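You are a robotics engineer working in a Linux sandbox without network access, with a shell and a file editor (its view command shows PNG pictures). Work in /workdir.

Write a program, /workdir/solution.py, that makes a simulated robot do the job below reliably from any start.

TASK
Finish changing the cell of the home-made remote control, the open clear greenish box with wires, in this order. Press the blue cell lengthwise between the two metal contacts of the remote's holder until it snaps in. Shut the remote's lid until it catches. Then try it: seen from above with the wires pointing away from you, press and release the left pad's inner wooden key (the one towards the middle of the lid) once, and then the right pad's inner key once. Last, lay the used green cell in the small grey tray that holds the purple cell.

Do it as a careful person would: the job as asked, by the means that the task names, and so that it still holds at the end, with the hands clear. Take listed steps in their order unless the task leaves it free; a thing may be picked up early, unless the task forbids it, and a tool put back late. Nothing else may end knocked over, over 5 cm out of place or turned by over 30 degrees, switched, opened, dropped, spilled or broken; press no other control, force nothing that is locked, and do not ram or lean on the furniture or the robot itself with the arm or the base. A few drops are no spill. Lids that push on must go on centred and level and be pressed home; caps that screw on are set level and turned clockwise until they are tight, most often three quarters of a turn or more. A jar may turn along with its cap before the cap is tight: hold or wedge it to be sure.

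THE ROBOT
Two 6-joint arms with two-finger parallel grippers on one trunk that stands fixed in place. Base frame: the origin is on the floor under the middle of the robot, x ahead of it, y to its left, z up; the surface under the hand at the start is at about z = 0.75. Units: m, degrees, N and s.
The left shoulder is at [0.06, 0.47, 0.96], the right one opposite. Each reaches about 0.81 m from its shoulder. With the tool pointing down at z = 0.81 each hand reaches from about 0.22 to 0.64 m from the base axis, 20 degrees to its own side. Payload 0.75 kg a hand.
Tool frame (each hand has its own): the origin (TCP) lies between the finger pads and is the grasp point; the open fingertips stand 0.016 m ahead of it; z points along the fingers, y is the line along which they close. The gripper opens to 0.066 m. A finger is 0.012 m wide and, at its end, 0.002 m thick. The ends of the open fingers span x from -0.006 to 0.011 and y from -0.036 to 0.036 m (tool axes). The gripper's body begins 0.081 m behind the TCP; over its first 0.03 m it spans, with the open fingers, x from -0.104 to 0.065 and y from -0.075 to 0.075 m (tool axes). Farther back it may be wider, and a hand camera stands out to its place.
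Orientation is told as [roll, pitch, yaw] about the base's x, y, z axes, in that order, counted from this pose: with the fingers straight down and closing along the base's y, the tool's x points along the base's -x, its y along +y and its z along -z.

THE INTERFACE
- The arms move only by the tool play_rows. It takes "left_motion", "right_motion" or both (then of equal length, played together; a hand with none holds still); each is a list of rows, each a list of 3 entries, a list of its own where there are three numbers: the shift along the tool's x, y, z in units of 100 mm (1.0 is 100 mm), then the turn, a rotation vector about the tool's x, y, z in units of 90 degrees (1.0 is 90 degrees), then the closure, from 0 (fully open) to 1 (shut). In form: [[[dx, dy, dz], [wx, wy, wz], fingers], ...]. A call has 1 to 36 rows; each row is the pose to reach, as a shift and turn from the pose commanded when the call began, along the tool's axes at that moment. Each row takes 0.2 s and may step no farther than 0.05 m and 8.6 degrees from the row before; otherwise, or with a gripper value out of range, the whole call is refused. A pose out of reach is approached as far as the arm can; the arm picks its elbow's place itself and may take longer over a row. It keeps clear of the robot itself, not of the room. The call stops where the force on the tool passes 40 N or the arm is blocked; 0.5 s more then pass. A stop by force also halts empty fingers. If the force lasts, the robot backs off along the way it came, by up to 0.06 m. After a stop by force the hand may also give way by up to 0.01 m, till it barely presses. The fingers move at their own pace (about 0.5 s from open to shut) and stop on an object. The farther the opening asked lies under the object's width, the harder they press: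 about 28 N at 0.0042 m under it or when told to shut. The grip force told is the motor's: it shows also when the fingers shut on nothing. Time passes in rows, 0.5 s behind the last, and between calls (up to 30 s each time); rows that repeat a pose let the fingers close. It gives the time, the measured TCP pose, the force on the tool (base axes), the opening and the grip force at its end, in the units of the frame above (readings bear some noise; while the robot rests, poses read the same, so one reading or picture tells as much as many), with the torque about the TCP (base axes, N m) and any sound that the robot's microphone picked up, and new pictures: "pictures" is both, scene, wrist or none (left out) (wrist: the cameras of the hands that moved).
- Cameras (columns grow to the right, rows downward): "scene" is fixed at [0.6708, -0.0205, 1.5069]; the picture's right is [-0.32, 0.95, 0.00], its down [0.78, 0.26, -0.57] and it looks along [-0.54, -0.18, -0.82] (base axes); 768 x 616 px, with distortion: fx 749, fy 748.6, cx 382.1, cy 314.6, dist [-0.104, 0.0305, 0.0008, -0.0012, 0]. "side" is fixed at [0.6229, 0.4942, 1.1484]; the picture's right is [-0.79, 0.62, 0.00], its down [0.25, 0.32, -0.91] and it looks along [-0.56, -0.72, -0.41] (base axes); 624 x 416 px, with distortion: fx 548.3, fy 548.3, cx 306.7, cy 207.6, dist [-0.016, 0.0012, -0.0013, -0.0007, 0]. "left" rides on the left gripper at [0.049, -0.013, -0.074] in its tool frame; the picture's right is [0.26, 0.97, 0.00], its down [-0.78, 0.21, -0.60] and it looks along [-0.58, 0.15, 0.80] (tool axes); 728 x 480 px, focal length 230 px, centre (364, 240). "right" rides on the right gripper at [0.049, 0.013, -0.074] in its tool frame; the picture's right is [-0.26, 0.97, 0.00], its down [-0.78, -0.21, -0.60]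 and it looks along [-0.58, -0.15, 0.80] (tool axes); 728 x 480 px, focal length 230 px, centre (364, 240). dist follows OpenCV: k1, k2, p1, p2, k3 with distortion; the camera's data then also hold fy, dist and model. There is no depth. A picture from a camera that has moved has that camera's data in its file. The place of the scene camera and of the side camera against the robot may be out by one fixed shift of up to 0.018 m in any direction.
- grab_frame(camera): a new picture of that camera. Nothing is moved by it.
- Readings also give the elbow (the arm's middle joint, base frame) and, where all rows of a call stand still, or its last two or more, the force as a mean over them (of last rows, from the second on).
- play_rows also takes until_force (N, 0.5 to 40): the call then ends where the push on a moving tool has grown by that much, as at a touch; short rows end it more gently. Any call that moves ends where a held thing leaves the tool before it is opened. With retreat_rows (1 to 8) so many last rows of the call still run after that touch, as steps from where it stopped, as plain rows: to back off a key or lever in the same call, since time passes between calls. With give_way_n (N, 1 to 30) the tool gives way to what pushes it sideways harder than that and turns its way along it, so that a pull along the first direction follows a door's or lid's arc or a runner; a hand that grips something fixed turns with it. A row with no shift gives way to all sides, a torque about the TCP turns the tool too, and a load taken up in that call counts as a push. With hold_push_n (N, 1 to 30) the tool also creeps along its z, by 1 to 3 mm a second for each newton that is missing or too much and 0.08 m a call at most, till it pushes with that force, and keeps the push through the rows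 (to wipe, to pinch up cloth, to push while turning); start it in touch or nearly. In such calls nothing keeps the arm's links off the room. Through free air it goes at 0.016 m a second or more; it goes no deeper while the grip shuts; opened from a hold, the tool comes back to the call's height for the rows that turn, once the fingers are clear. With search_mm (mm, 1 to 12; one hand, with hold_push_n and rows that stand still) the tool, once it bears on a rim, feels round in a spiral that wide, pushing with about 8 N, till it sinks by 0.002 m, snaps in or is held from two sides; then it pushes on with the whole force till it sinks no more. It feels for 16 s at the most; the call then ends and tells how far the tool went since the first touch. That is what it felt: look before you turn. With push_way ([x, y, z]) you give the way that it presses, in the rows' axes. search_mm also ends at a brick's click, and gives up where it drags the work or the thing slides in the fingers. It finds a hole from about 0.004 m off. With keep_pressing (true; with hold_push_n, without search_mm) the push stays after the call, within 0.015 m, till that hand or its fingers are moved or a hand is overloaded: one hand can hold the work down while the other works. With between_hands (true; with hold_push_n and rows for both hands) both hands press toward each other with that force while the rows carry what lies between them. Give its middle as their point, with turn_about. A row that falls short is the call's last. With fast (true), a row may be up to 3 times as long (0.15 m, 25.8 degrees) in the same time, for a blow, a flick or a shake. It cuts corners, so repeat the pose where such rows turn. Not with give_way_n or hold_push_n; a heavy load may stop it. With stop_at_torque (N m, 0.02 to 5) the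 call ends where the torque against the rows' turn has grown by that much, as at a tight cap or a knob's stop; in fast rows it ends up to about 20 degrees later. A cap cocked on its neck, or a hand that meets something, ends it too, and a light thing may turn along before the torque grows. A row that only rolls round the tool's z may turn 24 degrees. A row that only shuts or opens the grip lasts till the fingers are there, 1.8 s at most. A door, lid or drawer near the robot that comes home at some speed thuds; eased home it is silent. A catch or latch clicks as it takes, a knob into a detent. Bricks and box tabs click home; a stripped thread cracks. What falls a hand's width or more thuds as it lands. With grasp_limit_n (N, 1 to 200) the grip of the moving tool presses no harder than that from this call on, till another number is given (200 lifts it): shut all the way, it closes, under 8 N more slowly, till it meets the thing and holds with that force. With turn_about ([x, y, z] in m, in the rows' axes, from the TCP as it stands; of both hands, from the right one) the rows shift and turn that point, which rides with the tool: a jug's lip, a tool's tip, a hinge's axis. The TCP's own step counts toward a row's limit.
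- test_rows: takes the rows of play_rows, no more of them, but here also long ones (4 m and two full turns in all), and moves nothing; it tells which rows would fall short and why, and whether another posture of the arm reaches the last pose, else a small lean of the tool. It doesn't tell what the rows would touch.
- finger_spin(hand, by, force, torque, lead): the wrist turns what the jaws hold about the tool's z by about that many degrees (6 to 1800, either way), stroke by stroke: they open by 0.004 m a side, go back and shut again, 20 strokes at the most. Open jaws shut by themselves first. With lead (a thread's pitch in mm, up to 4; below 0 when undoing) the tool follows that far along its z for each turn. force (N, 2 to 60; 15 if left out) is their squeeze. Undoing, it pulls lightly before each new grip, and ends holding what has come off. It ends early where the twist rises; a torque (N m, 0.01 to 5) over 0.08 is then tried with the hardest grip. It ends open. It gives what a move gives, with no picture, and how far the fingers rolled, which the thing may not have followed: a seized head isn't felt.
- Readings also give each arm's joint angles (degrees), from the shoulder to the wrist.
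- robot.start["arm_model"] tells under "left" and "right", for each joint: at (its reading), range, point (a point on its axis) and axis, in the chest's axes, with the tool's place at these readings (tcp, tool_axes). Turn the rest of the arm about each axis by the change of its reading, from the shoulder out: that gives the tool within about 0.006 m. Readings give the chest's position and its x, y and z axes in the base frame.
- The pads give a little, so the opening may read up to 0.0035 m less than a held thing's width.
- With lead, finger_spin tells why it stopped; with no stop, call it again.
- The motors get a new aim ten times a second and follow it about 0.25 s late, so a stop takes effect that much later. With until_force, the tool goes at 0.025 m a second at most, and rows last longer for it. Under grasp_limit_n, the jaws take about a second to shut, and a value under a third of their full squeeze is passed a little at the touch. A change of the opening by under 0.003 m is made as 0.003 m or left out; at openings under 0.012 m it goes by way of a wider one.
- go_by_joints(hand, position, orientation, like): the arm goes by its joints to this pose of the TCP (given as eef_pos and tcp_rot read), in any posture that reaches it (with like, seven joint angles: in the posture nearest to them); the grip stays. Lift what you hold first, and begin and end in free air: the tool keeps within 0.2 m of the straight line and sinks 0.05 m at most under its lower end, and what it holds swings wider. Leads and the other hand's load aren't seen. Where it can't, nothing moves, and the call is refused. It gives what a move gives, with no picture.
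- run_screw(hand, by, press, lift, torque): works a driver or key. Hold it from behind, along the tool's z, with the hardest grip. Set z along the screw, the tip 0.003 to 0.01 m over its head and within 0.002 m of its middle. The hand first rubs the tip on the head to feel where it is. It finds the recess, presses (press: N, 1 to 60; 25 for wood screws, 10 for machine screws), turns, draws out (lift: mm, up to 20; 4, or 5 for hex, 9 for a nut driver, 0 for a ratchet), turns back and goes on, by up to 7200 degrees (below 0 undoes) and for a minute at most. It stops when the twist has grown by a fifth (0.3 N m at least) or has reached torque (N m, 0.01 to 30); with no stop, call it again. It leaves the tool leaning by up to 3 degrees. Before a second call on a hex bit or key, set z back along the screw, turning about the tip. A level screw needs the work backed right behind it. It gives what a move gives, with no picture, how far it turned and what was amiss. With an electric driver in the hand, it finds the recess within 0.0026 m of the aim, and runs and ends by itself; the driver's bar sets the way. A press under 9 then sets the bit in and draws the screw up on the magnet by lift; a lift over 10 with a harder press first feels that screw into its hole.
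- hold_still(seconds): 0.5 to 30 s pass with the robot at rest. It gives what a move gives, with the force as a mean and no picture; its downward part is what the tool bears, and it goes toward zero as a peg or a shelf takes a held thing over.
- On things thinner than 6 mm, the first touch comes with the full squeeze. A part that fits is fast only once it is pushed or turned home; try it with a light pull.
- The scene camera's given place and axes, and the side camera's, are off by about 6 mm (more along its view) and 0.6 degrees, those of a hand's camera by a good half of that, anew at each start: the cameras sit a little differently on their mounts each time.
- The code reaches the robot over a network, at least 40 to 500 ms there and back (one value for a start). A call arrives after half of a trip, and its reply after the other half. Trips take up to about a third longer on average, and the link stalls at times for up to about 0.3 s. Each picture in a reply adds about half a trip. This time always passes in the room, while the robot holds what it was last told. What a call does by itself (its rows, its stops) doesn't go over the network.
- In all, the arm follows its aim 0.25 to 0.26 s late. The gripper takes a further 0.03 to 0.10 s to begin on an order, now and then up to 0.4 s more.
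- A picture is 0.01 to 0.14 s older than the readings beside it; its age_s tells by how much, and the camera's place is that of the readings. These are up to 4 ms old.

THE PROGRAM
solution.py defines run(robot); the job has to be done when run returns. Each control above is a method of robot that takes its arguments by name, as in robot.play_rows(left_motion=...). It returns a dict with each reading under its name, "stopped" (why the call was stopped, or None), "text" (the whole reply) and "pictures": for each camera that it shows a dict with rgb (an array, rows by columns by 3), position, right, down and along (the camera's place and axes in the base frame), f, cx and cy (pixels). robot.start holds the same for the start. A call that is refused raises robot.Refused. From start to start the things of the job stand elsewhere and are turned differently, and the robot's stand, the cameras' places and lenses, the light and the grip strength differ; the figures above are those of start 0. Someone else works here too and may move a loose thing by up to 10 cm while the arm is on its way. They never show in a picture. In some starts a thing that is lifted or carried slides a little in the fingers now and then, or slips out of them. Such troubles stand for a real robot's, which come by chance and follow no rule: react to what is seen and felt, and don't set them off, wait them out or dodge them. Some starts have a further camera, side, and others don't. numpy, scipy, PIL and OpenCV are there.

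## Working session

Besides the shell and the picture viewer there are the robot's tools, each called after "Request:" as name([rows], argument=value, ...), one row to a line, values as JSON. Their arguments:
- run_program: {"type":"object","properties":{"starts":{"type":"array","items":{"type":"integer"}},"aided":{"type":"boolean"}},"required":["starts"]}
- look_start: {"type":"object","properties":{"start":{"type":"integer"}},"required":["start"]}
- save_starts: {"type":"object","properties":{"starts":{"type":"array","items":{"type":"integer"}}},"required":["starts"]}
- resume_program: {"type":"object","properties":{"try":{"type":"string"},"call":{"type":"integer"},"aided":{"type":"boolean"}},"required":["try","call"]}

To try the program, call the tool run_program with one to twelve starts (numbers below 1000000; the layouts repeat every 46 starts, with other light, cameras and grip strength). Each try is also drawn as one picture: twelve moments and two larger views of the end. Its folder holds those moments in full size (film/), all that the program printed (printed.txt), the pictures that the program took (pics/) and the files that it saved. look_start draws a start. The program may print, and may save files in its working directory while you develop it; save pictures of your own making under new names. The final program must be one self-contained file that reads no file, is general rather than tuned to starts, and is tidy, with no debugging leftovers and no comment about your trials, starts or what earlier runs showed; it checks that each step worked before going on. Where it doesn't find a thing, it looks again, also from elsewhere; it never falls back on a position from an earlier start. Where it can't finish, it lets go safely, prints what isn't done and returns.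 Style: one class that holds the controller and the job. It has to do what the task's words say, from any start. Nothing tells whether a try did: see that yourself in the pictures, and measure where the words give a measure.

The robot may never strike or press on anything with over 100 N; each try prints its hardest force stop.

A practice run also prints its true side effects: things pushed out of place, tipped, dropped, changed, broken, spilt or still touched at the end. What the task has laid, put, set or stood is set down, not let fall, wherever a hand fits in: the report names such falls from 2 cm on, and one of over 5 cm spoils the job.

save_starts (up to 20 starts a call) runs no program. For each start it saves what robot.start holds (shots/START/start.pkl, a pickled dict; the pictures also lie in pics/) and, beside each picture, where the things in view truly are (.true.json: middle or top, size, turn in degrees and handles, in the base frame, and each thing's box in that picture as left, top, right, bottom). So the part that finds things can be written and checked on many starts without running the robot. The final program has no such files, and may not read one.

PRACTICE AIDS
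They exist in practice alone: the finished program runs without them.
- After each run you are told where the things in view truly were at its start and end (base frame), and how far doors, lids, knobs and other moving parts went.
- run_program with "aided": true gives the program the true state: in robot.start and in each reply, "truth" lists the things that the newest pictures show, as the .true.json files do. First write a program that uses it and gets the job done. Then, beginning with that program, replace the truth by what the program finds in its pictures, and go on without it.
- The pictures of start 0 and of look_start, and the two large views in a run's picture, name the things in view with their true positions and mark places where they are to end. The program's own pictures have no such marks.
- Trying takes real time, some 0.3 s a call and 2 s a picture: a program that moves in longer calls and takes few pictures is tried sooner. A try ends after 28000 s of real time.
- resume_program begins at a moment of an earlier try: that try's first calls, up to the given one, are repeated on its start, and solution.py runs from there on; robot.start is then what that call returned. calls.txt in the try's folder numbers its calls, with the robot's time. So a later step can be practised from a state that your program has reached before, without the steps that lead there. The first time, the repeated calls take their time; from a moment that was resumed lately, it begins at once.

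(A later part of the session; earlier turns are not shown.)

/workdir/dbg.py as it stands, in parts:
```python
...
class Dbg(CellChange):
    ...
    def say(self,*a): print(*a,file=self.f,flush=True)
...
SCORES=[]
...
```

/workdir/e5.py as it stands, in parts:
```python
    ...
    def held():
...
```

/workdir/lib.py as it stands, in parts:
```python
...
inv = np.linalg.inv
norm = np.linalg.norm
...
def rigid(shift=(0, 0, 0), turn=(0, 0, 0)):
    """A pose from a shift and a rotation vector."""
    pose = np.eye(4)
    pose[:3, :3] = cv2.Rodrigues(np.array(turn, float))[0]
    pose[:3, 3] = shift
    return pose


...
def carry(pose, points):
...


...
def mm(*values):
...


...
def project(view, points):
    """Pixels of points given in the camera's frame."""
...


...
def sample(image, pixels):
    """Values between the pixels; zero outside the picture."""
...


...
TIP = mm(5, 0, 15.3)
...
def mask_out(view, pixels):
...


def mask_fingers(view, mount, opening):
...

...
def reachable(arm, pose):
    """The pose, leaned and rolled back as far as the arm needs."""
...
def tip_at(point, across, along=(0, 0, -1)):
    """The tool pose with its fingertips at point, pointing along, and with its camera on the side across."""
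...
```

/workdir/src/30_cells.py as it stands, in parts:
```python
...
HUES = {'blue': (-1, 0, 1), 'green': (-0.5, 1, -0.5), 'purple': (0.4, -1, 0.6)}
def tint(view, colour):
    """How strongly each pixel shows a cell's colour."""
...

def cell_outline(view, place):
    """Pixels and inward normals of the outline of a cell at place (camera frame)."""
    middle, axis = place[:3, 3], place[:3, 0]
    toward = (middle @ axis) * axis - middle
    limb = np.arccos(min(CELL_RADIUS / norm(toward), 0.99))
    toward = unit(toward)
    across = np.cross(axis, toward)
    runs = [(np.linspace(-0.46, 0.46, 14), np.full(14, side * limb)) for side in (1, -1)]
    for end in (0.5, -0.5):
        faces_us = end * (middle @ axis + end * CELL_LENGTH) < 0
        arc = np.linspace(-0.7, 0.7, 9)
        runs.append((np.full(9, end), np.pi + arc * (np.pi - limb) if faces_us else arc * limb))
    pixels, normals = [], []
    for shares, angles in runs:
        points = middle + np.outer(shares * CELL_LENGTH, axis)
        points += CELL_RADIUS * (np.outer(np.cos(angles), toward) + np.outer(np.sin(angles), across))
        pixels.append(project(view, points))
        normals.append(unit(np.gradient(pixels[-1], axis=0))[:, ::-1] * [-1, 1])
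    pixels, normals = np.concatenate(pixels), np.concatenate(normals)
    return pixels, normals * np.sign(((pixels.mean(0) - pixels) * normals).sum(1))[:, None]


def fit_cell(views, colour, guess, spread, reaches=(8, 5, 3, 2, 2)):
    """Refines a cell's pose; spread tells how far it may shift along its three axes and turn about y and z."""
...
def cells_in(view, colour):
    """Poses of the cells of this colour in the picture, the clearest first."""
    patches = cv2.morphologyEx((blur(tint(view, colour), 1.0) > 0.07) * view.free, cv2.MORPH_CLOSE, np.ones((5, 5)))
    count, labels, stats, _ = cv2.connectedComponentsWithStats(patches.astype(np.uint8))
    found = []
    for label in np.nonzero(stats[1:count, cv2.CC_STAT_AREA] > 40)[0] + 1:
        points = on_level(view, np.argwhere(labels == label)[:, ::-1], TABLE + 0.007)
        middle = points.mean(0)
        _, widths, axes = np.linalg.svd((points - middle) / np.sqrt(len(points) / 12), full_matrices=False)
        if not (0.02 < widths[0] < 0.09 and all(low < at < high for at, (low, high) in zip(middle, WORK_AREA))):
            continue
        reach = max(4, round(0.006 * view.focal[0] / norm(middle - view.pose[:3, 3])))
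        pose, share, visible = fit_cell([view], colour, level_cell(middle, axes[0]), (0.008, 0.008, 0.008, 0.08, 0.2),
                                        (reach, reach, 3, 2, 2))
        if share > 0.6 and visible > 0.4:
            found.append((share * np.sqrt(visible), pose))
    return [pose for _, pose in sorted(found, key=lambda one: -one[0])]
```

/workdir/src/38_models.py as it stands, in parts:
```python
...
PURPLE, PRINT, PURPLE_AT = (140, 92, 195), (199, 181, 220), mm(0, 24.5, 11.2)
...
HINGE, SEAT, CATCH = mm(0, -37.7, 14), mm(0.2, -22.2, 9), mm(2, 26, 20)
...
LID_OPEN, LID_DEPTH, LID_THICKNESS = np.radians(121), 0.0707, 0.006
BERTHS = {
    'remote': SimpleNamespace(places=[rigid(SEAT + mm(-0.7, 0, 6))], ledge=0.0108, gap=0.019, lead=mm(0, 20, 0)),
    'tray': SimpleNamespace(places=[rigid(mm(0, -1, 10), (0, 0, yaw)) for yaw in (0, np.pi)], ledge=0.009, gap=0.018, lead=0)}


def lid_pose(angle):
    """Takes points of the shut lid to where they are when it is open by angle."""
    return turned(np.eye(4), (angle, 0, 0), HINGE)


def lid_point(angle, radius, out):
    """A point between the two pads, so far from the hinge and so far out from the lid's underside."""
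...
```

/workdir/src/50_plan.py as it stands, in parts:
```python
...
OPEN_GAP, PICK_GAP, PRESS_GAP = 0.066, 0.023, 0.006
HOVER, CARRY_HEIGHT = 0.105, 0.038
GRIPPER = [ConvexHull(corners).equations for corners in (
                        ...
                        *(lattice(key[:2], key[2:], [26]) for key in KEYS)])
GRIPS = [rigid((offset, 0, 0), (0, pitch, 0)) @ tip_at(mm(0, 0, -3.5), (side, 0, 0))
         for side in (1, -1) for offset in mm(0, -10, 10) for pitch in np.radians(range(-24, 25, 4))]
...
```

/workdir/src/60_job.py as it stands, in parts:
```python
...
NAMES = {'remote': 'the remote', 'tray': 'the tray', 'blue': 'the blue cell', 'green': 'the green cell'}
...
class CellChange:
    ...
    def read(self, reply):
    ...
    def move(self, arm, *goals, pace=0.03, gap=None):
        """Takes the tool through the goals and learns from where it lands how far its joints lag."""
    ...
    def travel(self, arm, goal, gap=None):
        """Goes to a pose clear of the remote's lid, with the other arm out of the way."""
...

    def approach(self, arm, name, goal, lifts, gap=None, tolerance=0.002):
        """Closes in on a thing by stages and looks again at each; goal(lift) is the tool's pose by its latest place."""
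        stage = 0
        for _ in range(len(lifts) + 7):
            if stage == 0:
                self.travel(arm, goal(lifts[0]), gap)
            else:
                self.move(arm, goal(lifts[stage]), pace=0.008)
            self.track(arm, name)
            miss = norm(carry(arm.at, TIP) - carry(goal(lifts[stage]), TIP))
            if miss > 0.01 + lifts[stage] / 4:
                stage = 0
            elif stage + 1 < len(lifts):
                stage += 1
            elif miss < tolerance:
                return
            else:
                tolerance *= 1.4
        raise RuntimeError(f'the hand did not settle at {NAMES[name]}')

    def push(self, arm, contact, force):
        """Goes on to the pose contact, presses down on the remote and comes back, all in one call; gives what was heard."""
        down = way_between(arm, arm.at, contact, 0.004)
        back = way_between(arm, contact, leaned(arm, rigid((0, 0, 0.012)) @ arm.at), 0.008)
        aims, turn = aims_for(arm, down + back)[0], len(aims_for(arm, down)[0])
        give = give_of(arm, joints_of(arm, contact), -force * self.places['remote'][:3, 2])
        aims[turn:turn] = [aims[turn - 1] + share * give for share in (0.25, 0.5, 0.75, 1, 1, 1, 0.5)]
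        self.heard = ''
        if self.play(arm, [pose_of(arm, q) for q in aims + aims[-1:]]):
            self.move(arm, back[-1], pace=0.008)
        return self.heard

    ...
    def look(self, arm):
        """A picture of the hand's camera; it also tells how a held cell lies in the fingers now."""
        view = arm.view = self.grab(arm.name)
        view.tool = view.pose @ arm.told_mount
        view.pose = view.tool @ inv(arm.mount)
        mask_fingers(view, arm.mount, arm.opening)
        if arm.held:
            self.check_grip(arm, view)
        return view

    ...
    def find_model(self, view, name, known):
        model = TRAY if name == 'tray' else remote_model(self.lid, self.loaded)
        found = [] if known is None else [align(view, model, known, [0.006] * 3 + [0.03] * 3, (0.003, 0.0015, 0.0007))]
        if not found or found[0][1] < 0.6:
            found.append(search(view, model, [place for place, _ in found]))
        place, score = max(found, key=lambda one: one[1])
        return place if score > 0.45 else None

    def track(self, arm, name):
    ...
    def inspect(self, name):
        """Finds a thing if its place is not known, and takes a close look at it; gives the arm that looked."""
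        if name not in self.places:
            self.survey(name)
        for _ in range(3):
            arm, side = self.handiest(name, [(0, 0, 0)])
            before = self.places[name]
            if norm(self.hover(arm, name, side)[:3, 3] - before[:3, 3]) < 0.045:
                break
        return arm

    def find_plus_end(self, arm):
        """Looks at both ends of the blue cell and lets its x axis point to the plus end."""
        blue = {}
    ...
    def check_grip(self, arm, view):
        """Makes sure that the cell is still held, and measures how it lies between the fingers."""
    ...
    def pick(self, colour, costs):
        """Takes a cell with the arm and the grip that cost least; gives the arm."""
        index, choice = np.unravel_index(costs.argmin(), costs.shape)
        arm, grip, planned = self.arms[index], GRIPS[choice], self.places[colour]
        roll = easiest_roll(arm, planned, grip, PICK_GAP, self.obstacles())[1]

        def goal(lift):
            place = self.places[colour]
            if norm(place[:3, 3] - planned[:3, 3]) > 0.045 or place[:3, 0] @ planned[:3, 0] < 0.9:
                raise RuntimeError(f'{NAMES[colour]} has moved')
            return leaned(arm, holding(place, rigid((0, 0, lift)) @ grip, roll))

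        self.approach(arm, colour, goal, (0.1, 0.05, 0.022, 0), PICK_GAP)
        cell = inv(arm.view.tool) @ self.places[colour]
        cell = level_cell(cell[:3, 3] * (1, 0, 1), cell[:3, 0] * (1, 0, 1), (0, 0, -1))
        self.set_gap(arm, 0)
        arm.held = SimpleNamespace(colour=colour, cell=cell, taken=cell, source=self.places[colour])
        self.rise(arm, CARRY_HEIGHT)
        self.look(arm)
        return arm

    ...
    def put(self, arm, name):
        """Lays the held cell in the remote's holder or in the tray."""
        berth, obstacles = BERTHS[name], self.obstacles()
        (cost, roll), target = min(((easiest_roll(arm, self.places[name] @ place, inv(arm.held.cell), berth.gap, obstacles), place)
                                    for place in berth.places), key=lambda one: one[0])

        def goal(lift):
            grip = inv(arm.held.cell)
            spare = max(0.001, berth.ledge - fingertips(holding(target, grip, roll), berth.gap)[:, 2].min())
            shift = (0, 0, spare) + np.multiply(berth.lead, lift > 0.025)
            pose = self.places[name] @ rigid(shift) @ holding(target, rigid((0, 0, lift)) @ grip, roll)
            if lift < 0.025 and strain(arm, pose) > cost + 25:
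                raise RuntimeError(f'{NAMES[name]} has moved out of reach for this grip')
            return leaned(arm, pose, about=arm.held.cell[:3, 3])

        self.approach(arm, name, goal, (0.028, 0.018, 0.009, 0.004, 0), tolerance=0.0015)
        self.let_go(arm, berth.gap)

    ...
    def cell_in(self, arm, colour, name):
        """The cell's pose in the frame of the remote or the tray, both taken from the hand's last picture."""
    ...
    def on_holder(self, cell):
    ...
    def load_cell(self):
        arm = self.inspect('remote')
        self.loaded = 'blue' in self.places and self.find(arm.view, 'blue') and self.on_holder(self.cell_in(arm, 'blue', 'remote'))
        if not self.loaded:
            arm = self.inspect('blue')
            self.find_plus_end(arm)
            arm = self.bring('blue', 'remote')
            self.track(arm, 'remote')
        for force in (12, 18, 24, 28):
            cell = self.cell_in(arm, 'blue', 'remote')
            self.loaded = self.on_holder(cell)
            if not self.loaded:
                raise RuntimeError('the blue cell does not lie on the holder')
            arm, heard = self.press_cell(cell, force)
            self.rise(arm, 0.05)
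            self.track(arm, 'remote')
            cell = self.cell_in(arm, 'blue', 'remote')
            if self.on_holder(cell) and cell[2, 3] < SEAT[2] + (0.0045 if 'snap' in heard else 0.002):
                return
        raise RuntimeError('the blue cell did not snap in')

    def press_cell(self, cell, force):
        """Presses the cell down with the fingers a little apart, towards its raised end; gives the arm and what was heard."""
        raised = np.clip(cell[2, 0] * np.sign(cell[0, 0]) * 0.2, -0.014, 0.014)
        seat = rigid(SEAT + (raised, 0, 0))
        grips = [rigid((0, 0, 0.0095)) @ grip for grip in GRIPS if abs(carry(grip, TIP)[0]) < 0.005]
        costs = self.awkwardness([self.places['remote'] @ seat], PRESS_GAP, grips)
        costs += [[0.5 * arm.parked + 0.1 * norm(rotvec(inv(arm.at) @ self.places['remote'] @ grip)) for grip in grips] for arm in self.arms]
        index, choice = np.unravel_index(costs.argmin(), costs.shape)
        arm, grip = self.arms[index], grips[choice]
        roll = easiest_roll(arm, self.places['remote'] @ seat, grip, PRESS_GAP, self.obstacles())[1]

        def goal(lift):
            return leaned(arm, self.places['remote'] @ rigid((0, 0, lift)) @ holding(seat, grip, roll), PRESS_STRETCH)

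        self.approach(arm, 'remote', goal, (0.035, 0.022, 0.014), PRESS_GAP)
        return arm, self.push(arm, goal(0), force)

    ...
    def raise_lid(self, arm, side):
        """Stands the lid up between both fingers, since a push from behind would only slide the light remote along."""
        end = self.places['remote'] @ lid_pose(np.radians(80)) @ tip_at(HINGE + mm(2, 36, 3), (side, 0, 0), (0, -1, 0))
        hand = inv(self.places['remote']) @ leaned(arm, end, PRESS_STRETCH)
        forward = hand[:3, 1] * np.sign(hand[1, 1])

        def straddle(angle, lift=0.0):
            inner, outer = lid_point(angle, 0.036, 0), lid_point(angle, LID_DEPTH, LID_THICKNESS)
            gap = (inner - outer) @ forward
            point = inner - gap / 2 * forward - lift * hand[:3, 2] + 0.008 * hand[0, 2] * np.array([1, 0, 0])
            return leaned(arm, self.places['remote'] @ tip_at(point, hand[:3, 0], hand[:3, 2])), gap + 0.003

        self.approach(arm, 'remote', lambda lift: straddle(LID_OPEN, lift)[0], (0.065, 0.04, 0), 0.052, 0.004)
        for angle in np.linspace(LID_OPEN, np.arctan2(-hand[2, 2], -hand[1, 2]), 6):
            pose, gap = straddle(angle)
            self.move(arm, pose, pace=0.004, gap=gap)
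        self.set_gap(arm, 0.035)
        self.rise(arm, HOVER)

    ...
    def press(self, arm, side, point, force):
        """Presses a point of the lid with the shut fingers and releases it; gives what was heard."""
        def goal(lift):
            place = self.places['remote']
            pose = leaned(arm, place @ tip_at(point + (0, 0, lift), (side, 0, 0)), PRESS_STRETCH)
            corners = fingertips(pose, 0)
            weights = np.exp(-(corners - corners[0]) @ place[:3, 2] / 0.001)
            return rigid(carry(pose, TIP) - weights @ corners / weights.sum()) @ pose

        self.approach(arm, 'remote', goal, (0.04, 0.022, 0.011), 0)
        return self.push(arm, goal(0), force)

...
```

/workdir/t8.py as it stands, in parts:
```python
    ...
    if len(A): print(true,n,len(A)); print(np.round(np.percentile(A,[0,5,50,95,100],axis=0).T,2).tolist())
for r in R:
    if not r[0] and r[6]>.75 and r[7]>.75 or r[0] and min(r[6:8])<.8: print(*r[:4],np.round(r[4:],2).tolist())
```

```bash
cd /workdir; python - <<'E'
p='src/30_cells.py'; s=open(p).read()
s=s.replace('''def cell_outline(''','''def colour_of(view, place):
    """The name of the colour that a cell at place shows best, or None."""
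    points = mm(*[(x, y, 0) for x in range(-20, 21, 4) for y in (-4, 0, 4)])
    pixels = project(view, carry(inv(view.pose) @ place, points))
    pixels = pixels[sample(view.free, pixels) > 0.99]
    levels = {colour: np.percentile(sample(tint(view, colour), pixels), 70) for colour in HUES if len(pixels)}
    return max((colour for colour in levels if levels[colour] > 0.06), key=levels.get, default=None)


def cell_outline(''')
s=s.replace('''        if share > 0.6 and visible > 0.4:
            found.append((share * np.sqrt(visible), pose))''','''        if share > 0.6 and visible > 0.4 and colour_of(view, pose) == colour:
            found.append((share * np.sqrt(visible), pose))''')
open(p,'w').write(s)

p='src/50_plan.py'; s=open(p).read()
s=s.replace("tip_at(mm(0, 0, -3.5), (side, 0, 0))","tip_at((0, 0, -GRIP_DEPTH), (side, 0, 0))")
s=s.replace("HOVER, CARRY_HEIGHT = 0.105, 0.038","HOVER, CARRY_HEIGHT, GRIP_DEPTH = 0.105, 0.038, 0.0048")
open(p,'w').write(s)

p='src/60_job.py'; s=open(p).read()
a=s.index("    def approach("); b=s.index("    def push(")
s=s[:a]+'''    def approach(self, arm, name, goal, lifts, tolerance, gap=None):
        """Closes in on a thing by stages and looks again at each; goal(lift) is the tool's pose by its latest place.

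        The hand always arrives from above, since it rests firmly only after a move down. The tolerance is along its axes.
        """
        stage, lead = 0, []
        for _ in range(len(lifts) + 7):
            if stage == 0:
                self.travel(arm, goal(lifts[0]), gap)
            else:
                self.move(arm, *map(goal, [*lead, lifts[stage]]), pace=0.008)
            self.track(arm, name)
            miss, lead = carry(inv(arm.at) @ goal(lifts[stage]), TIP) - TIP, []
            if norm(miss) > 0.01 + lifts[stage] / 4:
                stage = 0
            elif stage + 1 < len(lifts):
                stage += 1
            elif all(np.abs(miss) < tolerance):
                return
            else:
                tolerance, lead = 1.4 * tolerance, [lifts[stage] + 0.008]
        raise RuntimeError(f'the hand did not settle at {NAMES[name]}')

'''+s[b:]
s=s.replace('''        view.tool = view.pose @ arm.told_mount
        view.pose = view.tool @ inv(arm.mount)
        mask_fingers(view, arm.mount, arm.opening)
        if arm.held:
            self.check_grip(arm, view)
''','''        arm.at = view.tool = view.pose @ arm.told_mount
        view.pose = view.tool @ inv(arm.mount)
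        mask_fingers(view, arm.mount, arm.opening)
        if arm.held:
            self.check_grip(arm, view)
            mask_out(view, cell_outline(view, arm.mount @ arm.held.cell)[0])
''')
s=s.replace('''        return place if score > 0.45 else None
''','''        if score > 0.5 and (name != 'tray' or score > 0.7 or colour_of(view, place @ rigid(PURPLE_AT)) == 'purple'):
            return place
        return None
''')
s=s.replace('''                break
        return arm

    def find_plus_end''','''                break
        self.next_outlook[name] = cycle(self.outlooks)
        return arm

    def find_plus_end''')
s=s.replace("(0.1, 0.05, 0.022, 0), PICK_GAP)","(0.1, 0.05, 0.02, 0), mm(6, 3, 2.2), PICK_GAP)")
s=s.replace("(0.028, 0.018, 0.009, 0.004, 0), tolerance=0.0015)","berth.lifts, berth.tolerance)")
s=s.replace("(0.035, 0.022, 0.014), PRESS_GAP)","(0.035, 0.022, 0.013), mm(4, 1.5, 4), PRESS_GAP)")
s=s.replace("(0.065, 0.04, 0), 0.052, 0.004)","(0.065, 0.035, 0), mm(4, 5, 5), 0.052)")
s=s.replace("(0.04, 0.022, 0.011), 0)","(0.04, 0.022, 0.011), mm(2.5, 2.5, 5), 0)")
s=s.replace("inner, outer = lid_point(angle, 0.036, 0),","inner, outer = lid_point(angle, 0.036, 0.002),")
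s=s.replace("gap + 0.003\n","max(gap, LID_THICKNESS) + 0.002\n")
s=s.replace("rigid((0, 0, 0.0095)) @ grip","rigid((0, 0, GRIP_DEPTH + 0.006)) @ grip")
a=s.index("        for force in (12, 18, 24, 28):"); b=s.index("    def press_cell")
s=s[:a]+'''        cell = self.cell_in(arm, 'blue', 'remote')
        for force in (12, 18, 24, 28):
            self.loaded = self.on_holder(cell)
            if not self.loaded:
                raise RuntimeError('the blue cell does not lie on the holder')
            arm, heard = self.press_cell(cell, force)
            cell = self.measure_cell(arm)
            if self.on_holder(cell) and cell[2, 3] < SEAT[2] + (0.004 if 'snap' in heard else 0.002):
                return
        raise RuntimeError('the blue cell did not snap in')

    def measure_cell(self, arm):
        """The blue cell's pose in the remote, from two pictures taken side by side."""
        views = []
        for shift, gap in ((mm(0, 4, 20), 0.025), (mm(0, 55, 0), OPEN_GAP)):
            self.move(arm, reachable(arm, rigid(self.places['remote'][:3, :3] @ shift) @ arm.at), pace=0.012, gap=gap)
            place = self.track(arm, 'remote')
            views.append(SimpleNamespace(**{**vars(arm.view), 'pose': inv(place) @ arm.view.pose}))
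            if len(views) == 1:
                cell = self.cell_in(arm, 'blue', 'remote')
        return fit_cell(views, 'blue', cell, (0.003, 0.003, 0.006, 0.1, 0.05))[0]

'''+s[b:]
open(p,'w').write(s)

p='src/38_models.py'; s=open(p).read()
a=s.index("BERTHS = {"); b=s.index("def lid_pose")
s=s[:a]+'''BERTHS = {
    'remote': SimpleNamespace(places=[rigid(SEAT + mm(-0.7, 0, 6))], ledge=0.0108, gap=0.019, lead=mm(0, 20, 0),
                              lifts=mm(28, 18, 9, 4, 0), tolerance=mm(1.3, 1.6, 2)),
    'tray': SimpleNamespace(places=[rigid(mm(0, -0.5, 10), (0, 0, yaw)) for yaw in (0, np.pi)], ledge=0.008, gap=0.018, lead=0,
                            lifts=mm(30, 14, 0), tolerance=mm(5, 2.5, 3))}


'''+s[b:]
open(p,'w').write(s)

p='dbg.py'; s=open(p).read()
s=s.replace("    def push(self","    def measure_cell(self,arm):\n        C=super().measure_cell(arm); self.say('   measured',SCORES[-1],C[:3,3]*1e3,C[:3,0]*57.3); return C\n    def push(self")
open(p,'w').write(s)
E
./build.sh dbg.py; sed -i 's/^for r in R:/for r in R if 0 else [r for r in R if r[4]>70]:/' t8.py; python t8.py
```

```text
True blue 117
[[0.16, 0.2, 0.29, 0.33, 0.34], [0.63, 0.83, 1.0, 1.0, 1.0], [0.78, 0.97, 1.0, 1.0, 1.0], [-1.65, 0.69, 5.47, 18.94, 23.78], [-6.95, -3.87, 0.97, 5.65, 7.46]]
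True green 110
[[0.09, 0.12, 0.15, 0.17, 0.19], [0.69, 0.84, 0.93, 1.0, 1.0], [0.76, 0.94, 1.0, 1.0, 1.0], [-4.44, -0.04, 3.81, 16.94, 22.93], [-7.43, -5.83, -0.82, 2.55, 4.2]]
False blue 39
[[0.05, 0.08, 0.11, 0.27, 0.29], [0.79, 0.91, 1.0, 1.0, 1.0], [0.0, 0.2, 0.74, 1.0, 1.0], [-9.65, -7.31, 0.97, 3.46, 8.38], [-9.86, -6.54, -2.12, 4.61, 13.71]]
False green 6
[[0.06, 0.07, 0.1, 0.14, 0.15], [1.0, 1.0, 1.0, 1.0, 1.0], [0.61, 0.67, 0.9, 0.99, 1.0], [0.12, 0.28, 1.41, 3.08, 3.42], [-5.66, -5.02, -0.64, 5.09, 6.83]]
False 1 scene blue [281.14, 0.11, 1.0, 0.76, 1.33, -2.12]
False 8 side blue [557.2, 0.19, 0.98, 0.96, -2.03, -9.86]
False 11 side blue [533.78, 0.14, 1.0, 1.0, -0.35, 13.71]
False 13 left blue [279.05, 0.14, 1.0, 0.98, 8.38, -0.48]
False 20 side blue [228.68, 0.12, 1.0, 0.96, -0.64, -4.2]
False 21 scene blue [283.25, 0.11, 1.0, 0.96, 1.72, -0.08]
False 22 scene blue [284.97, 0.14, 0.98, 0.93, 1.17, -0.14]
False 25 scene blue [283.68, 0.11, 0.91, 1.0, 2.42, 0.28]
False 31 side blue [237.76, 0.11, 1.0, 0.8, 0.04, -6.1]
False 35 scene blue [283.88, 0.11, 1.0, 0.98, 0.39, -2.62]
False 36 side blue [581.76, 0.16, 1.0, 0.93, 0.17, -4.04]
False 37 side blue [245.47, 0.11, 1.0, 1.0, -0.73, -1.95]
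```

Request:
run_program(starts=[26,1,12,28], aided=true)

```text
start 26: the program ran to its end; ended at 319 s after 162 calls; force stops 0; side effects: none; picture: runs/009_start26/film.png
truly, at the start (base frame, m): remote control middle [0.43, -0.091, 0.76], turned -75.0 degrees; remote control lid middle [0.371, -0.106, 0.792], turned to 120.2 degrees (shut 0.0, open 125.0); left pad inner key middle [0.359, -0.091, 0.795], slid to -0.0 (shut 0.0, open 0.002); right pad inner key middle [0.368, -0.131, 0.797], slid to -0.0 (shut 0.0, open 0.002); lithium cell middle [0.303, 0.047, 0.757], turned 63.0 degrees; cell tray top [0.39, 0.1, 0.753], turned -90.0 degrees; right pad forward key middle [0.365, -0.145, 0.809], slid to -0.0 (shut 0.0, open 0.002); lithium cell middle [0.414, 0.1, 0.761], turned -89.0 degrees; cell tray middle [0.39, 0.1, 0.757], turned -90.0 degrees; right pad outer key middle [0.375, -0.154, 0.796], slid to -0.0 (shut 0.0, open 0.002); right pad reverse key middle [0.378, -0.14, 0.785], slid to -0.0 (shut 0.0, open 0.002); left pad outer key middle [0.351, -0.064, 0.797], slid to -0.0 (shut 0.0, open 0.002); left pad forward key middle [0.348, -0.08, 0.808], slid to -0.0 (shut 0.0, open 0.002); lithium cell middle [0.35, -0.17, 0.757], turned -90.0 degrees; left pad reverse key middle [0.361, -0.076, 0.785], slid to -0.0 (shut 0.0, open 0.002); craft stick middle [0.49, 0.185, 0.751], turned -87.0 degrees
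truly, at the end (base frame, m): remote control middle [0.438, -0.085, 0.76], turned -75.0 degrees; remote control lid middle [0.436, -0.084, 0.77], turned to -0.0 degrees (shut 0.0, open 125.0); left pad inner key middle [0.438, -0.065, 0.775], slid to -0.0 (shut 0.0, open 0.002); right pad inner key middle [0.45, -0.104, 0.775], slid to -0.0 (shut 0.0, open 0.002); lithium cell middle [0.388, 0.102, 0.761], turned 91.0 degrees; cell tray top [0.391, 0.099, 0.753], turned -90.0 degrees; spare motor middle [0.435, -0.41, 0.758], turned -30.0 degrees; wire snippet middle [0.415, -0.469, 0.751], turned -20.0 degrees; spare motor shaft middle [0.444, -0.394, 0.758], turned to -0.0 degrees (shut 0.0, open 360.0); craft stick offcut middle [0.425, 0.5, 0.751], turned -18.0 degrees; spare motor middle [0.44, -0.51, 0.758], turned -110.0 degrees; craft stick offcut middle [0.425, 0.302, 0.751], turned 10.0 degrees; wire snippet middle [0.46, -0.38, 0.751], turned -70.0 degrees; solder coil middle [0.49, -0.44, 0.754], turned -90.0 degrees; cardboard plate middle [0.5, 0.39, 0.751], turned -86.0 degrees; craft stick middle [0.49, 0.266, 0.751], turned -82.0 degrees
truly, parts that move: remote control lid turns from 0 (shut) to 125 (open) degrees: 120.2 at the start, -0 to 122.6 on the way, -0 at the end; left pad inner key slides from 0 (shut) to 2 (open) mm: -0 at the start, -0 to -0 on the way, -0 at the end; right pad inner key slides from 0 (shut) to 2 (open) mm: -0 at the start, -0 to -0 on the way, -0 at the end; right pad forward key slides from 0 (shut) to 2 (open) mm: -0 at the start, -0 to -0 on the way, -0 at the end; right pad outer key slides from 0 (shut) to 2 (open) mm: -0 at the start, -0 to -0 on the way, -0 at the end; right pad reverse key slides from 0 (shut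) to 2 (open) mm: -0 at the start, -0 to -0 on the way, -0 at the end; left pad outer key slides from 0 (shut) to 2 (open) mm: -0 at the start, -0 to -0 on the way, -0 at the end; left pad forward key slides from 0 (shut) to 2 (open) mm: -0 at the start, -0 to -0 on the way, -0 at the end
Setback: the green cell is not where it was.
The job is done.

start 1: the program crashed; ended at 301 s after 171 calls; force stops 0; side effects: none; picture: runs/009_start1/film.png
truly, at the start (base frame, m): remote control middle [0.603, 0.1, 0.76], turned -55.0 degrees; remote control lid middle [0.552, 0.066, 0.792], turned to 120.2 degrees (shut 0.0, open 125.0); left pad inner key middle [0.536, 0.076, 0.795], slid to -0.0 (shut 0.0, open 0.002); right pad inner key middle [0.559, 0.043, 0.797], slid to -0.0 (shut 0.0, open 0.002); lithium cell middle [0.371, 0.071, 0.757], turned 175.0 degrees; cell tray top [0.44, 0.15, 0.753], turned -90.0 degrees; craft stick offcut middle [0.475, 0.352, 0.751], turned 10.0 degrees; lithium cell middle [0.464, 0.15, 0.761], turned -89.0 degrees; cell tray middle [0.44, 0.15, 0.757], turned -90.0 degrees; lithium cell middle [0.4, -0.12, 0.757], turned -90.0 degrees; left pad outer key middle [0.52, 0.099, 0.797], slid to -0.0 (shut 0.0, open 0.002); craft stick middle [0.54, 0.316, 0.751], turned -82.0 degrees; craft stick middle [0.54, 0.235, 0.751], turned -87.0 degrees; craft stick middle [0.547, 0.262, 0.751], turned -80.0 degrees; left pad forward key middle [0.522, 0.083, 0.808], slid to -0.0 (shut 0.0, open 0.002); craft stick middle [0.554, 0.289, 0.751], turned -87.0 degrees
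truly, at the end (base frame, m): remote control middle [0.59, 0.116, 0.76], turned -59.0 degrees; remote control lid middle [0.536, 0.085, 0.791], turned to 122.8 degrees (shut 0.0, open 125.0); left pad inner key middle [0.521, 0.096, 0.794], slid to -0.0 (shut 0.0, open 0.002); right pad inner key middle [0.541, 0.06, 0.795], slid to -0.0 (shut 0.0, open 0.002); lithium cell middle [0.371, 0.071, 0.757], turned 175.0 degrees; cell tray top [0.442, 0.149, 0.753], turned -90.0 degrees; left pad forward key middle [0.507, 0.103, 0.806], slid to -0.0 (shut 0.0, open 0.002); left pad outer key middle [0.506, 0.119, 0.795], slid to -0.0 (shut 0.0, open 0.002); right pad forward key middle [0.541, 0.046, 0.807], slid to -0.0 (shut 0.0, open 0.002); left pad reverse key middle [0.519, 0.111, 0.783], slid to -0.0 (shut 0.0, open 0.002); lithium cell middle [0.571, 0.105, 0.764], turned -59.0 degrees; right pad reverse key middle [0.553, 0.054, 0.784], slid to -0.0 (shut 0.0, open 0.002); right pad outer key middle [0.554, 0.039, 0.795], slid to -0.0 (shut 0.0, open 0.002); far small motor flag middle [0.682, 0.14, 0.758], turned to 0.0 degrees (shut 0.0, open 360.0); far small motor middle [0.686, 0.143, 0.758], turned 123.0 degrees; far gear motor flag middle [0.684, 0.122, 0.755], turned to -0.0 degrees (shut 0.0, open 360.0)
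truly, parts that move: remote control lid turns from 0 (shut) to 125 (open) degrees: 120.2 at the start, 120.2 to 122.8 on the way, 122.8 at the end; left pad inner key slides from 0 (shut) to 2 (open) mm: -0 at the start, -0 to -0 on the way, -0 at the end; right pad inner key slides from 0 (shut) to 2 (open) mm: -0 at the start, -0 to -0 on the way, -0 at the end; left pad outer key slides from 0 (shut) to 2 (open) mm: -0 at the start, -0 to -0 on the way, -0 at the end; left pad forward key slides from 0 (shut) to 2 (open) mm: -0 at the start, -0 to -0 on the way, -0 at the end; left pad reverse key slides from 0 (shut) to 2 (open) mm: -0 at the start, -0 to -0 on the way, -0 at the end; right pad forward key slides from 0 (shut) to 2 (open) mm: -0 at the start, -0 to -0 on the way, -0 at the end; right pad reverse key slides from 0 (shut) to 2 (open) mm: -0 at the start, -0 to -0 on the way, -0 at the end
the blue cell did not snap in.
Setback: the blue cell does not lie on the holder.
Traceback (most recent call last):
  File "solution.py", line 1405, in run
    try: main(J) if 'main' in globals() else J.run()
                                             ~~~~~^^
  File "solution.py", line 1293, in run
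    while steps and self.attempt(steps[0][1]) is None:
                    ~~~~~~~~~~~~^^^^^^^^^^^^^
  File "solution.py", line 1380, in attempt
    return super().attempt(logged)
           ~~~~~~~~~~~~~~~^^^^^^^^
  File "solution.py", line 1280, in attempt
    return step()
  File "solution.py", line 1375, in logged
    try: return step()
                ~~~~^^
  File "solution.py", line 1134, in load_cell
    arm = self.inspect('remote')
  File "solution.py", line 1395, in method
    try: return inner(self,*a,**k)
                ~~~~~^^^^^^^^^^^^^
  File "solution.py", line 1001, in inspect
    if norm(self.hover(arm, name, side)[:3, 3] - before[:3, 3]) < 0.045:
            ~~~~~~~~~~^^^^^^^^^^^^^^^^^
  File "solution.py", line 992, in hover
    return self.track(arm, name)
           ~~~~~~~~~~^^^^^^^^^^^
  File "solution.py", line 959, in track
    if not self.find(self.look(arm), name):
           ~~~~~~~~~^^^^^^^^^^^^^^^^^^^^^^
  File "solution.py", line 1344, in find
    known=self.places.get(name); t0=time.time(); del SCORES[:]; ok=super().find(view,name); o=f'   {view.n} {view.cam} {name} {SCORES[:1]+SCORES[1:][-1:]} {time.time()-t0:.1f}s'
                                                                   ~~~~~~~~~~~~^^^^^^^^^^^
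  File "solution.py", line 931, in find
    place = self.find_cell(view, name, known) if name in HUES else self.find_model(view, name, known)
                                                                   ~~~~~~~~~~~~~~~^^^^^^^^^^^^^^^^^^^
  File "solution.py", line 949, in find_model
    model = TRAY if name == 'tray' else remote_model(self.lid, self.loaded)
                                        ~~~~~~~~~~~~^^^^^^^^^^^^^^^^^^^^^^^
  File "solution.py", line 575, in remote_model
    return model_of(hull, box, *[CELL_PARTS] * loaded, (carry(lid_pose(lid), LID_PARTS[0]), *LID_PARTS[1:]))
                                ~~~~~~~~~~~~~^~~~~~~~
TypeError: can't multiply sequence by non-int of type 'numpy.bool'

start 12: the program ran to its end; ended at 350 s after 158 calls; force stops 0; side effects: none; picture: runs/009_start12/film.png
truly, at the start (base frame, m): remote control middle [0.391, -0.203, 0.76], turned -87.0 degrees; remote control lid middle [0.33, -0.205, 0.792], turned to 120.2 degrees (shut 0.0, open 125.0); left pad inner key middle [0.321, -0.188, 0.795], slid to -0.0 (shut 0.0, open 0.002); right pad inner key middle [0.322, -0.228, 0.797], slid to -0.0 (shut 0.0, open 0.002); lithium cell middle [0.273, -0.023, 0.757], turned 107.0 degrees; cell tray top [0.34, 0.05, 0.753], turned -90.0 degrees; right pad forward key middle [0.316, -0.241, 0.809], slid to -0.0 (shut 0.0, open 0.002); right pad outer key middle [0.324, -0.253, 0.796], slid to -0.0 (shut 0.0, open 0.002); right pad reverse key middle [0.33, -0.24, 0.785], slid to -0.0 (shut 0.0, open 0.002); lithium cell middle [0.364, 0.05, 0.761], turned -89.0 degrees; left pad forward key middle [0.314, -0.175, 0.808], slid to -0.0 (shut 0.0, open 0.002); cell tray middle [0.34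, 0.05, 0.757], turned -90.0 degrees; near gear motor flag middle [0.421, -0.3, 0.755], turned to 0.0 degrees (shut 0.0, open 360.0); lithium cell middle [0.3, -0.22, 0.757], turned -90.0 degrees; left pad reverse key middle [0.327, -0.173, 0.785], slid to -0.0 (shut 0.0, open 0.002); left pad outer key middle [0.319, -0.16, 0.797], slid to -0.0 (shut 0.0, open 0.002)
truly, at the end (base frame, m): remote control middle [0.383, -0.203, 0.76], turned -76.0 degrees; remote control lid middle [0.321, -0.217, 0.79], turned to 125.0 degrees (shut 0.0, open 125.0); left pad inner key middle [0.309, -0.202, 0.793], slid to -0.0 (shut 0.0, open 0.002); right pad inner key middle [0.318, -0.242, 0.794], slid to -0.0 (shut 0.0, open 0.002); lithium cell middle [0.273, -0.023, 0.757], turned 107.0 degrees; cell tray top [0.326, 0.056, 0.753], turned -90.0 degrees; right pad forward key middle [0.313, -0.256, 0.805], slid to -0.0 (shut 0.0, open 0.002); spare motor middle [0.385, -0.46, 0.758], turned -30.0 degrees; spare motor shaft middle [0.394, -0.444, 0.758], turned to -0.0 degrees (shut 0.0, open 360.0); right pad outer key middle [0.324, -0.266, 0.794], slid to -0.0 (shut 0.0, open 0.002); craft stick offcut middle [0.375, 0.45, 0.751], turned -18.0 degrees; wire snippet middle [0.41, -0.429, 0.751], turned -70.0 degrees; wire snippet middle [0.365, -0.519, 0.751], turned -20.0 degrees; right pad reverse key middle [0.329, -0.251, 0.783], slid to -0.0 (shut 0.0, open 0.002); solder coil middle [0.44, -0.49, 0.754], turned -90.0 degrees; spare motor middle [0.39, -0.56, 0.758], turned -110.0 degrees
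truly, parts that move: remote control lid turns from 0 (shut) to 125 (open) degrees: 120.2 at the start, 120.2 to 125 on the way, 125 at the end; left pad inner key slides from 0 (shut) to 2 (open) mm: -0 at the start, -0 to -0 on the way, -0 at the end; right pad inner key slides from 0 (shut) to 2 (open) mm: -0 at the start, -0 to -0 on the way, -0 at the end; right pad forward key slides from 0 (shut) to 2 (open) mm: -0 at the start, -0 to -0 on the way, -0 at the end; right pad outer key slides from 0 (shut) to 2 (open) mm: -0 at the start, -0 to -0 on the way, -0 at the end; right pad reverse key slides from 0 (shut) to 2 (open) mm: -0 at the start, -0 to -0 on the way, -0 at the end; left pad forward key slides from 0 (shut) to 2 (open) mm: -0 at the start, -0 to -0 on the way, -0 at the end; near gear motor flag turns from 0 (shut) to 360 (open) degrees: 0 at the start, 0 to 0 on the way, 0 at the end
Setback: the remote is not where it was.
Setback: the blue cell is not where it was.
Setback: the remote is not where it was.
Setback: the remote is not where it was.
Setback: the blue cell is not where it was.
Setback: the blue cell is not where it was.
Not done: press the blue cell into the holder; shut the lid; press the left pad's inner key; press the right pad's inner key; lay the green cell in the tray.

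start 28: the program ran to its end; ended at 242 s after 172 calls; force stops 0; side effects: none; picture: runs/009_start28/film.png
truly, at the start (base frame, m): remote control middle [0.599, 0.108, 0.76], turned -125.0 degrees; remote control lid middle [0.549, 0.144, 0.792], turned to 120.2 degrees (shut 0.0, open 125.0); left pad inner key middle [0.553, 0.163, 0.795], slid to -0.0 (shut 0.0, open 0.002); right pad inner key middle [0.529, 0.13, 0.797], slid to -0.0 (shut 0.0, open 0.002); lithium cell middle [0.343, 0.08, 0.757], turned -52.0 degrees; cell tray top [0.44, 0.15, 0.753], turned -90.0 degrees; lithium cell middle [0.4, -0.12, 0.757], turned -90.0 degrees; craft stick offcut middle [0.475, 0.352, 0.751], turned 10.0 degrees; left pad forward key middle [0.555, 0.178, 0.808], slid to -0.0 (shut 0.0, open 0.002); craft stick middle [0.54, 0.316, 0.751], turned -82.0 degrees; craft stick middle [0.547, 0.262, 0.751], turned -80.0 degrees; craft stick middle [0.554, 0.289, 0.751], turned -87.0 degrees; left pad outer key middle [0.568, 0.186, 0.797], slid to -0.0 (shut 0.0, open 0.002); craft stick middle [0.54, 0.235, 0.751], turned -87.0 degrees; right pad forward key middle [0.516, 0.123, 0.809], slid to -0.0 (shut 0.0, open 0.002); lithium cell middle [0.464, 0.15, 0.761], turned -89.0 degrees
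truly, at the end (base frame, m): remote control middle [0.603, 0.105, 0.76], turned -124.0 degrees; remote control lid middle [0.602, 0.107, 0.77], turned to -0.0 degrees (shut 0.0, open 125.0); left pad inner key middle [0.618, 0.118, 0.775], slid to -0.0 (shut 0.0, open 0.002); right pad inner key middle [0.596, 0.083, 0.775], slid to -0.0 (shut 0.0, open 0.002); lithium cell middle [0.44, 0.15, 0.761], turned -90.0 degrees; cell tray top [0.44, 0.15, 0.753], turned -90.0 degrees; craft stick offcut middle [0.475, 0.352, 0.751], turned 10.0 degrees; spare motor middle [0.49, -0.46, 0.758], turned -110.0 degrees; spare motor middle [0.485, -0.36, 0.758], turned -30.0 degrees; craft stick offcut middle [0.475, 0.55, 0.751], turned -18.0 degrees; solder coil middle [0.54, -0.39, 0.754], turned -90.0 degrees; cardboard plate middle [0.55, 0.44, 0.751], turned -86.0 degrees; craft stick middle [0.54, 0.316, 0.751], turned -82.0 degrees; pliers middle [0.504, -0.632, 0.756], turned -78.0 degrees; craft stick middle [0.554, 0.289, 0.751], turned -87.0 degrees; craft stick middle [0.547, 0.262, 0.751], turned -80.0 degrees
truly, parts that move: remote control lid turns from 0 (shut) to 125 (open) degrees: 120.2 at the start, -0 to 121.2 on the way, -0 at the end; left pad inner key slides from 0 (shut) to 2 (open) mm: -0 at the start, -0 to -0 on the way, -0 at the end; right pad inner key slides from 0 (shut) to 2 (open) mm: -0 at the start, -0 to -0 on the way, -0 at the end; left pad forward key slides from 0 (shut) to 2 (open) mm: -0 at the start, -0 to -0 on the way, -0 at the end; left pad outer key slides from 0 (shut) to 2 (open) mm: -0 at the start, -0 to -0 on the way, -0 at the end; right pad forward key slides from 0 (shut) to 2 (open) mm: -0 at the start, -0 to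 -0 on the way, -0 at the end; right pad outer key slides from 0 (shut) to 2 (open) mm: -0 at the start, -0 to -0 on the way, -0 at the end; right pad reverse key slides from 0 (shut) to 2 (open) mm: -0 at the start, -0 to -0 on the way, -0 at the end
The job is done.
```

```bash
cd /workdir; ls; ls runs | tail -20; wc -l src/*
```

```text
__pycache__
arm.py
ba.pkl
ba.py
base.py
build.sh
dbg.py
e3.py
e4.py
e5.py
fing2.py
geo.py
lib.py
lid.pkl
m0.py
mkmodels.py
model.pkl
old
pics
red.py
refine.log
refine.py
refine2.py
rlid.py
rtray.py
runs
sheet.py
shots
show.py
shutviews.pkl
solution.py
src
start0
t1.py
t2.py
t3.py
t4.py
t5.py
t6.py
t7.py
t8.py
tray.pkl
v
views.pkl
views.py
vis.py
003_start0
004_start0
005_start12
005_start17
005_start19
006_start13
007_start10
007_start26
007_start8
008_start13
009_start1
009_start12
009_start26
009_start28
   55 src/10_geometry.py
   90 src/20_pictures.py
   60 src/25_fingers.py
   90 src/30_cells.py
  184 src/35_align.py
   51 src/37_models.py
   47 src/38_models.py
  109 src/40_arm.py
   68 src/50_plan.py
  548 src/60_job.py
 1302 total
```

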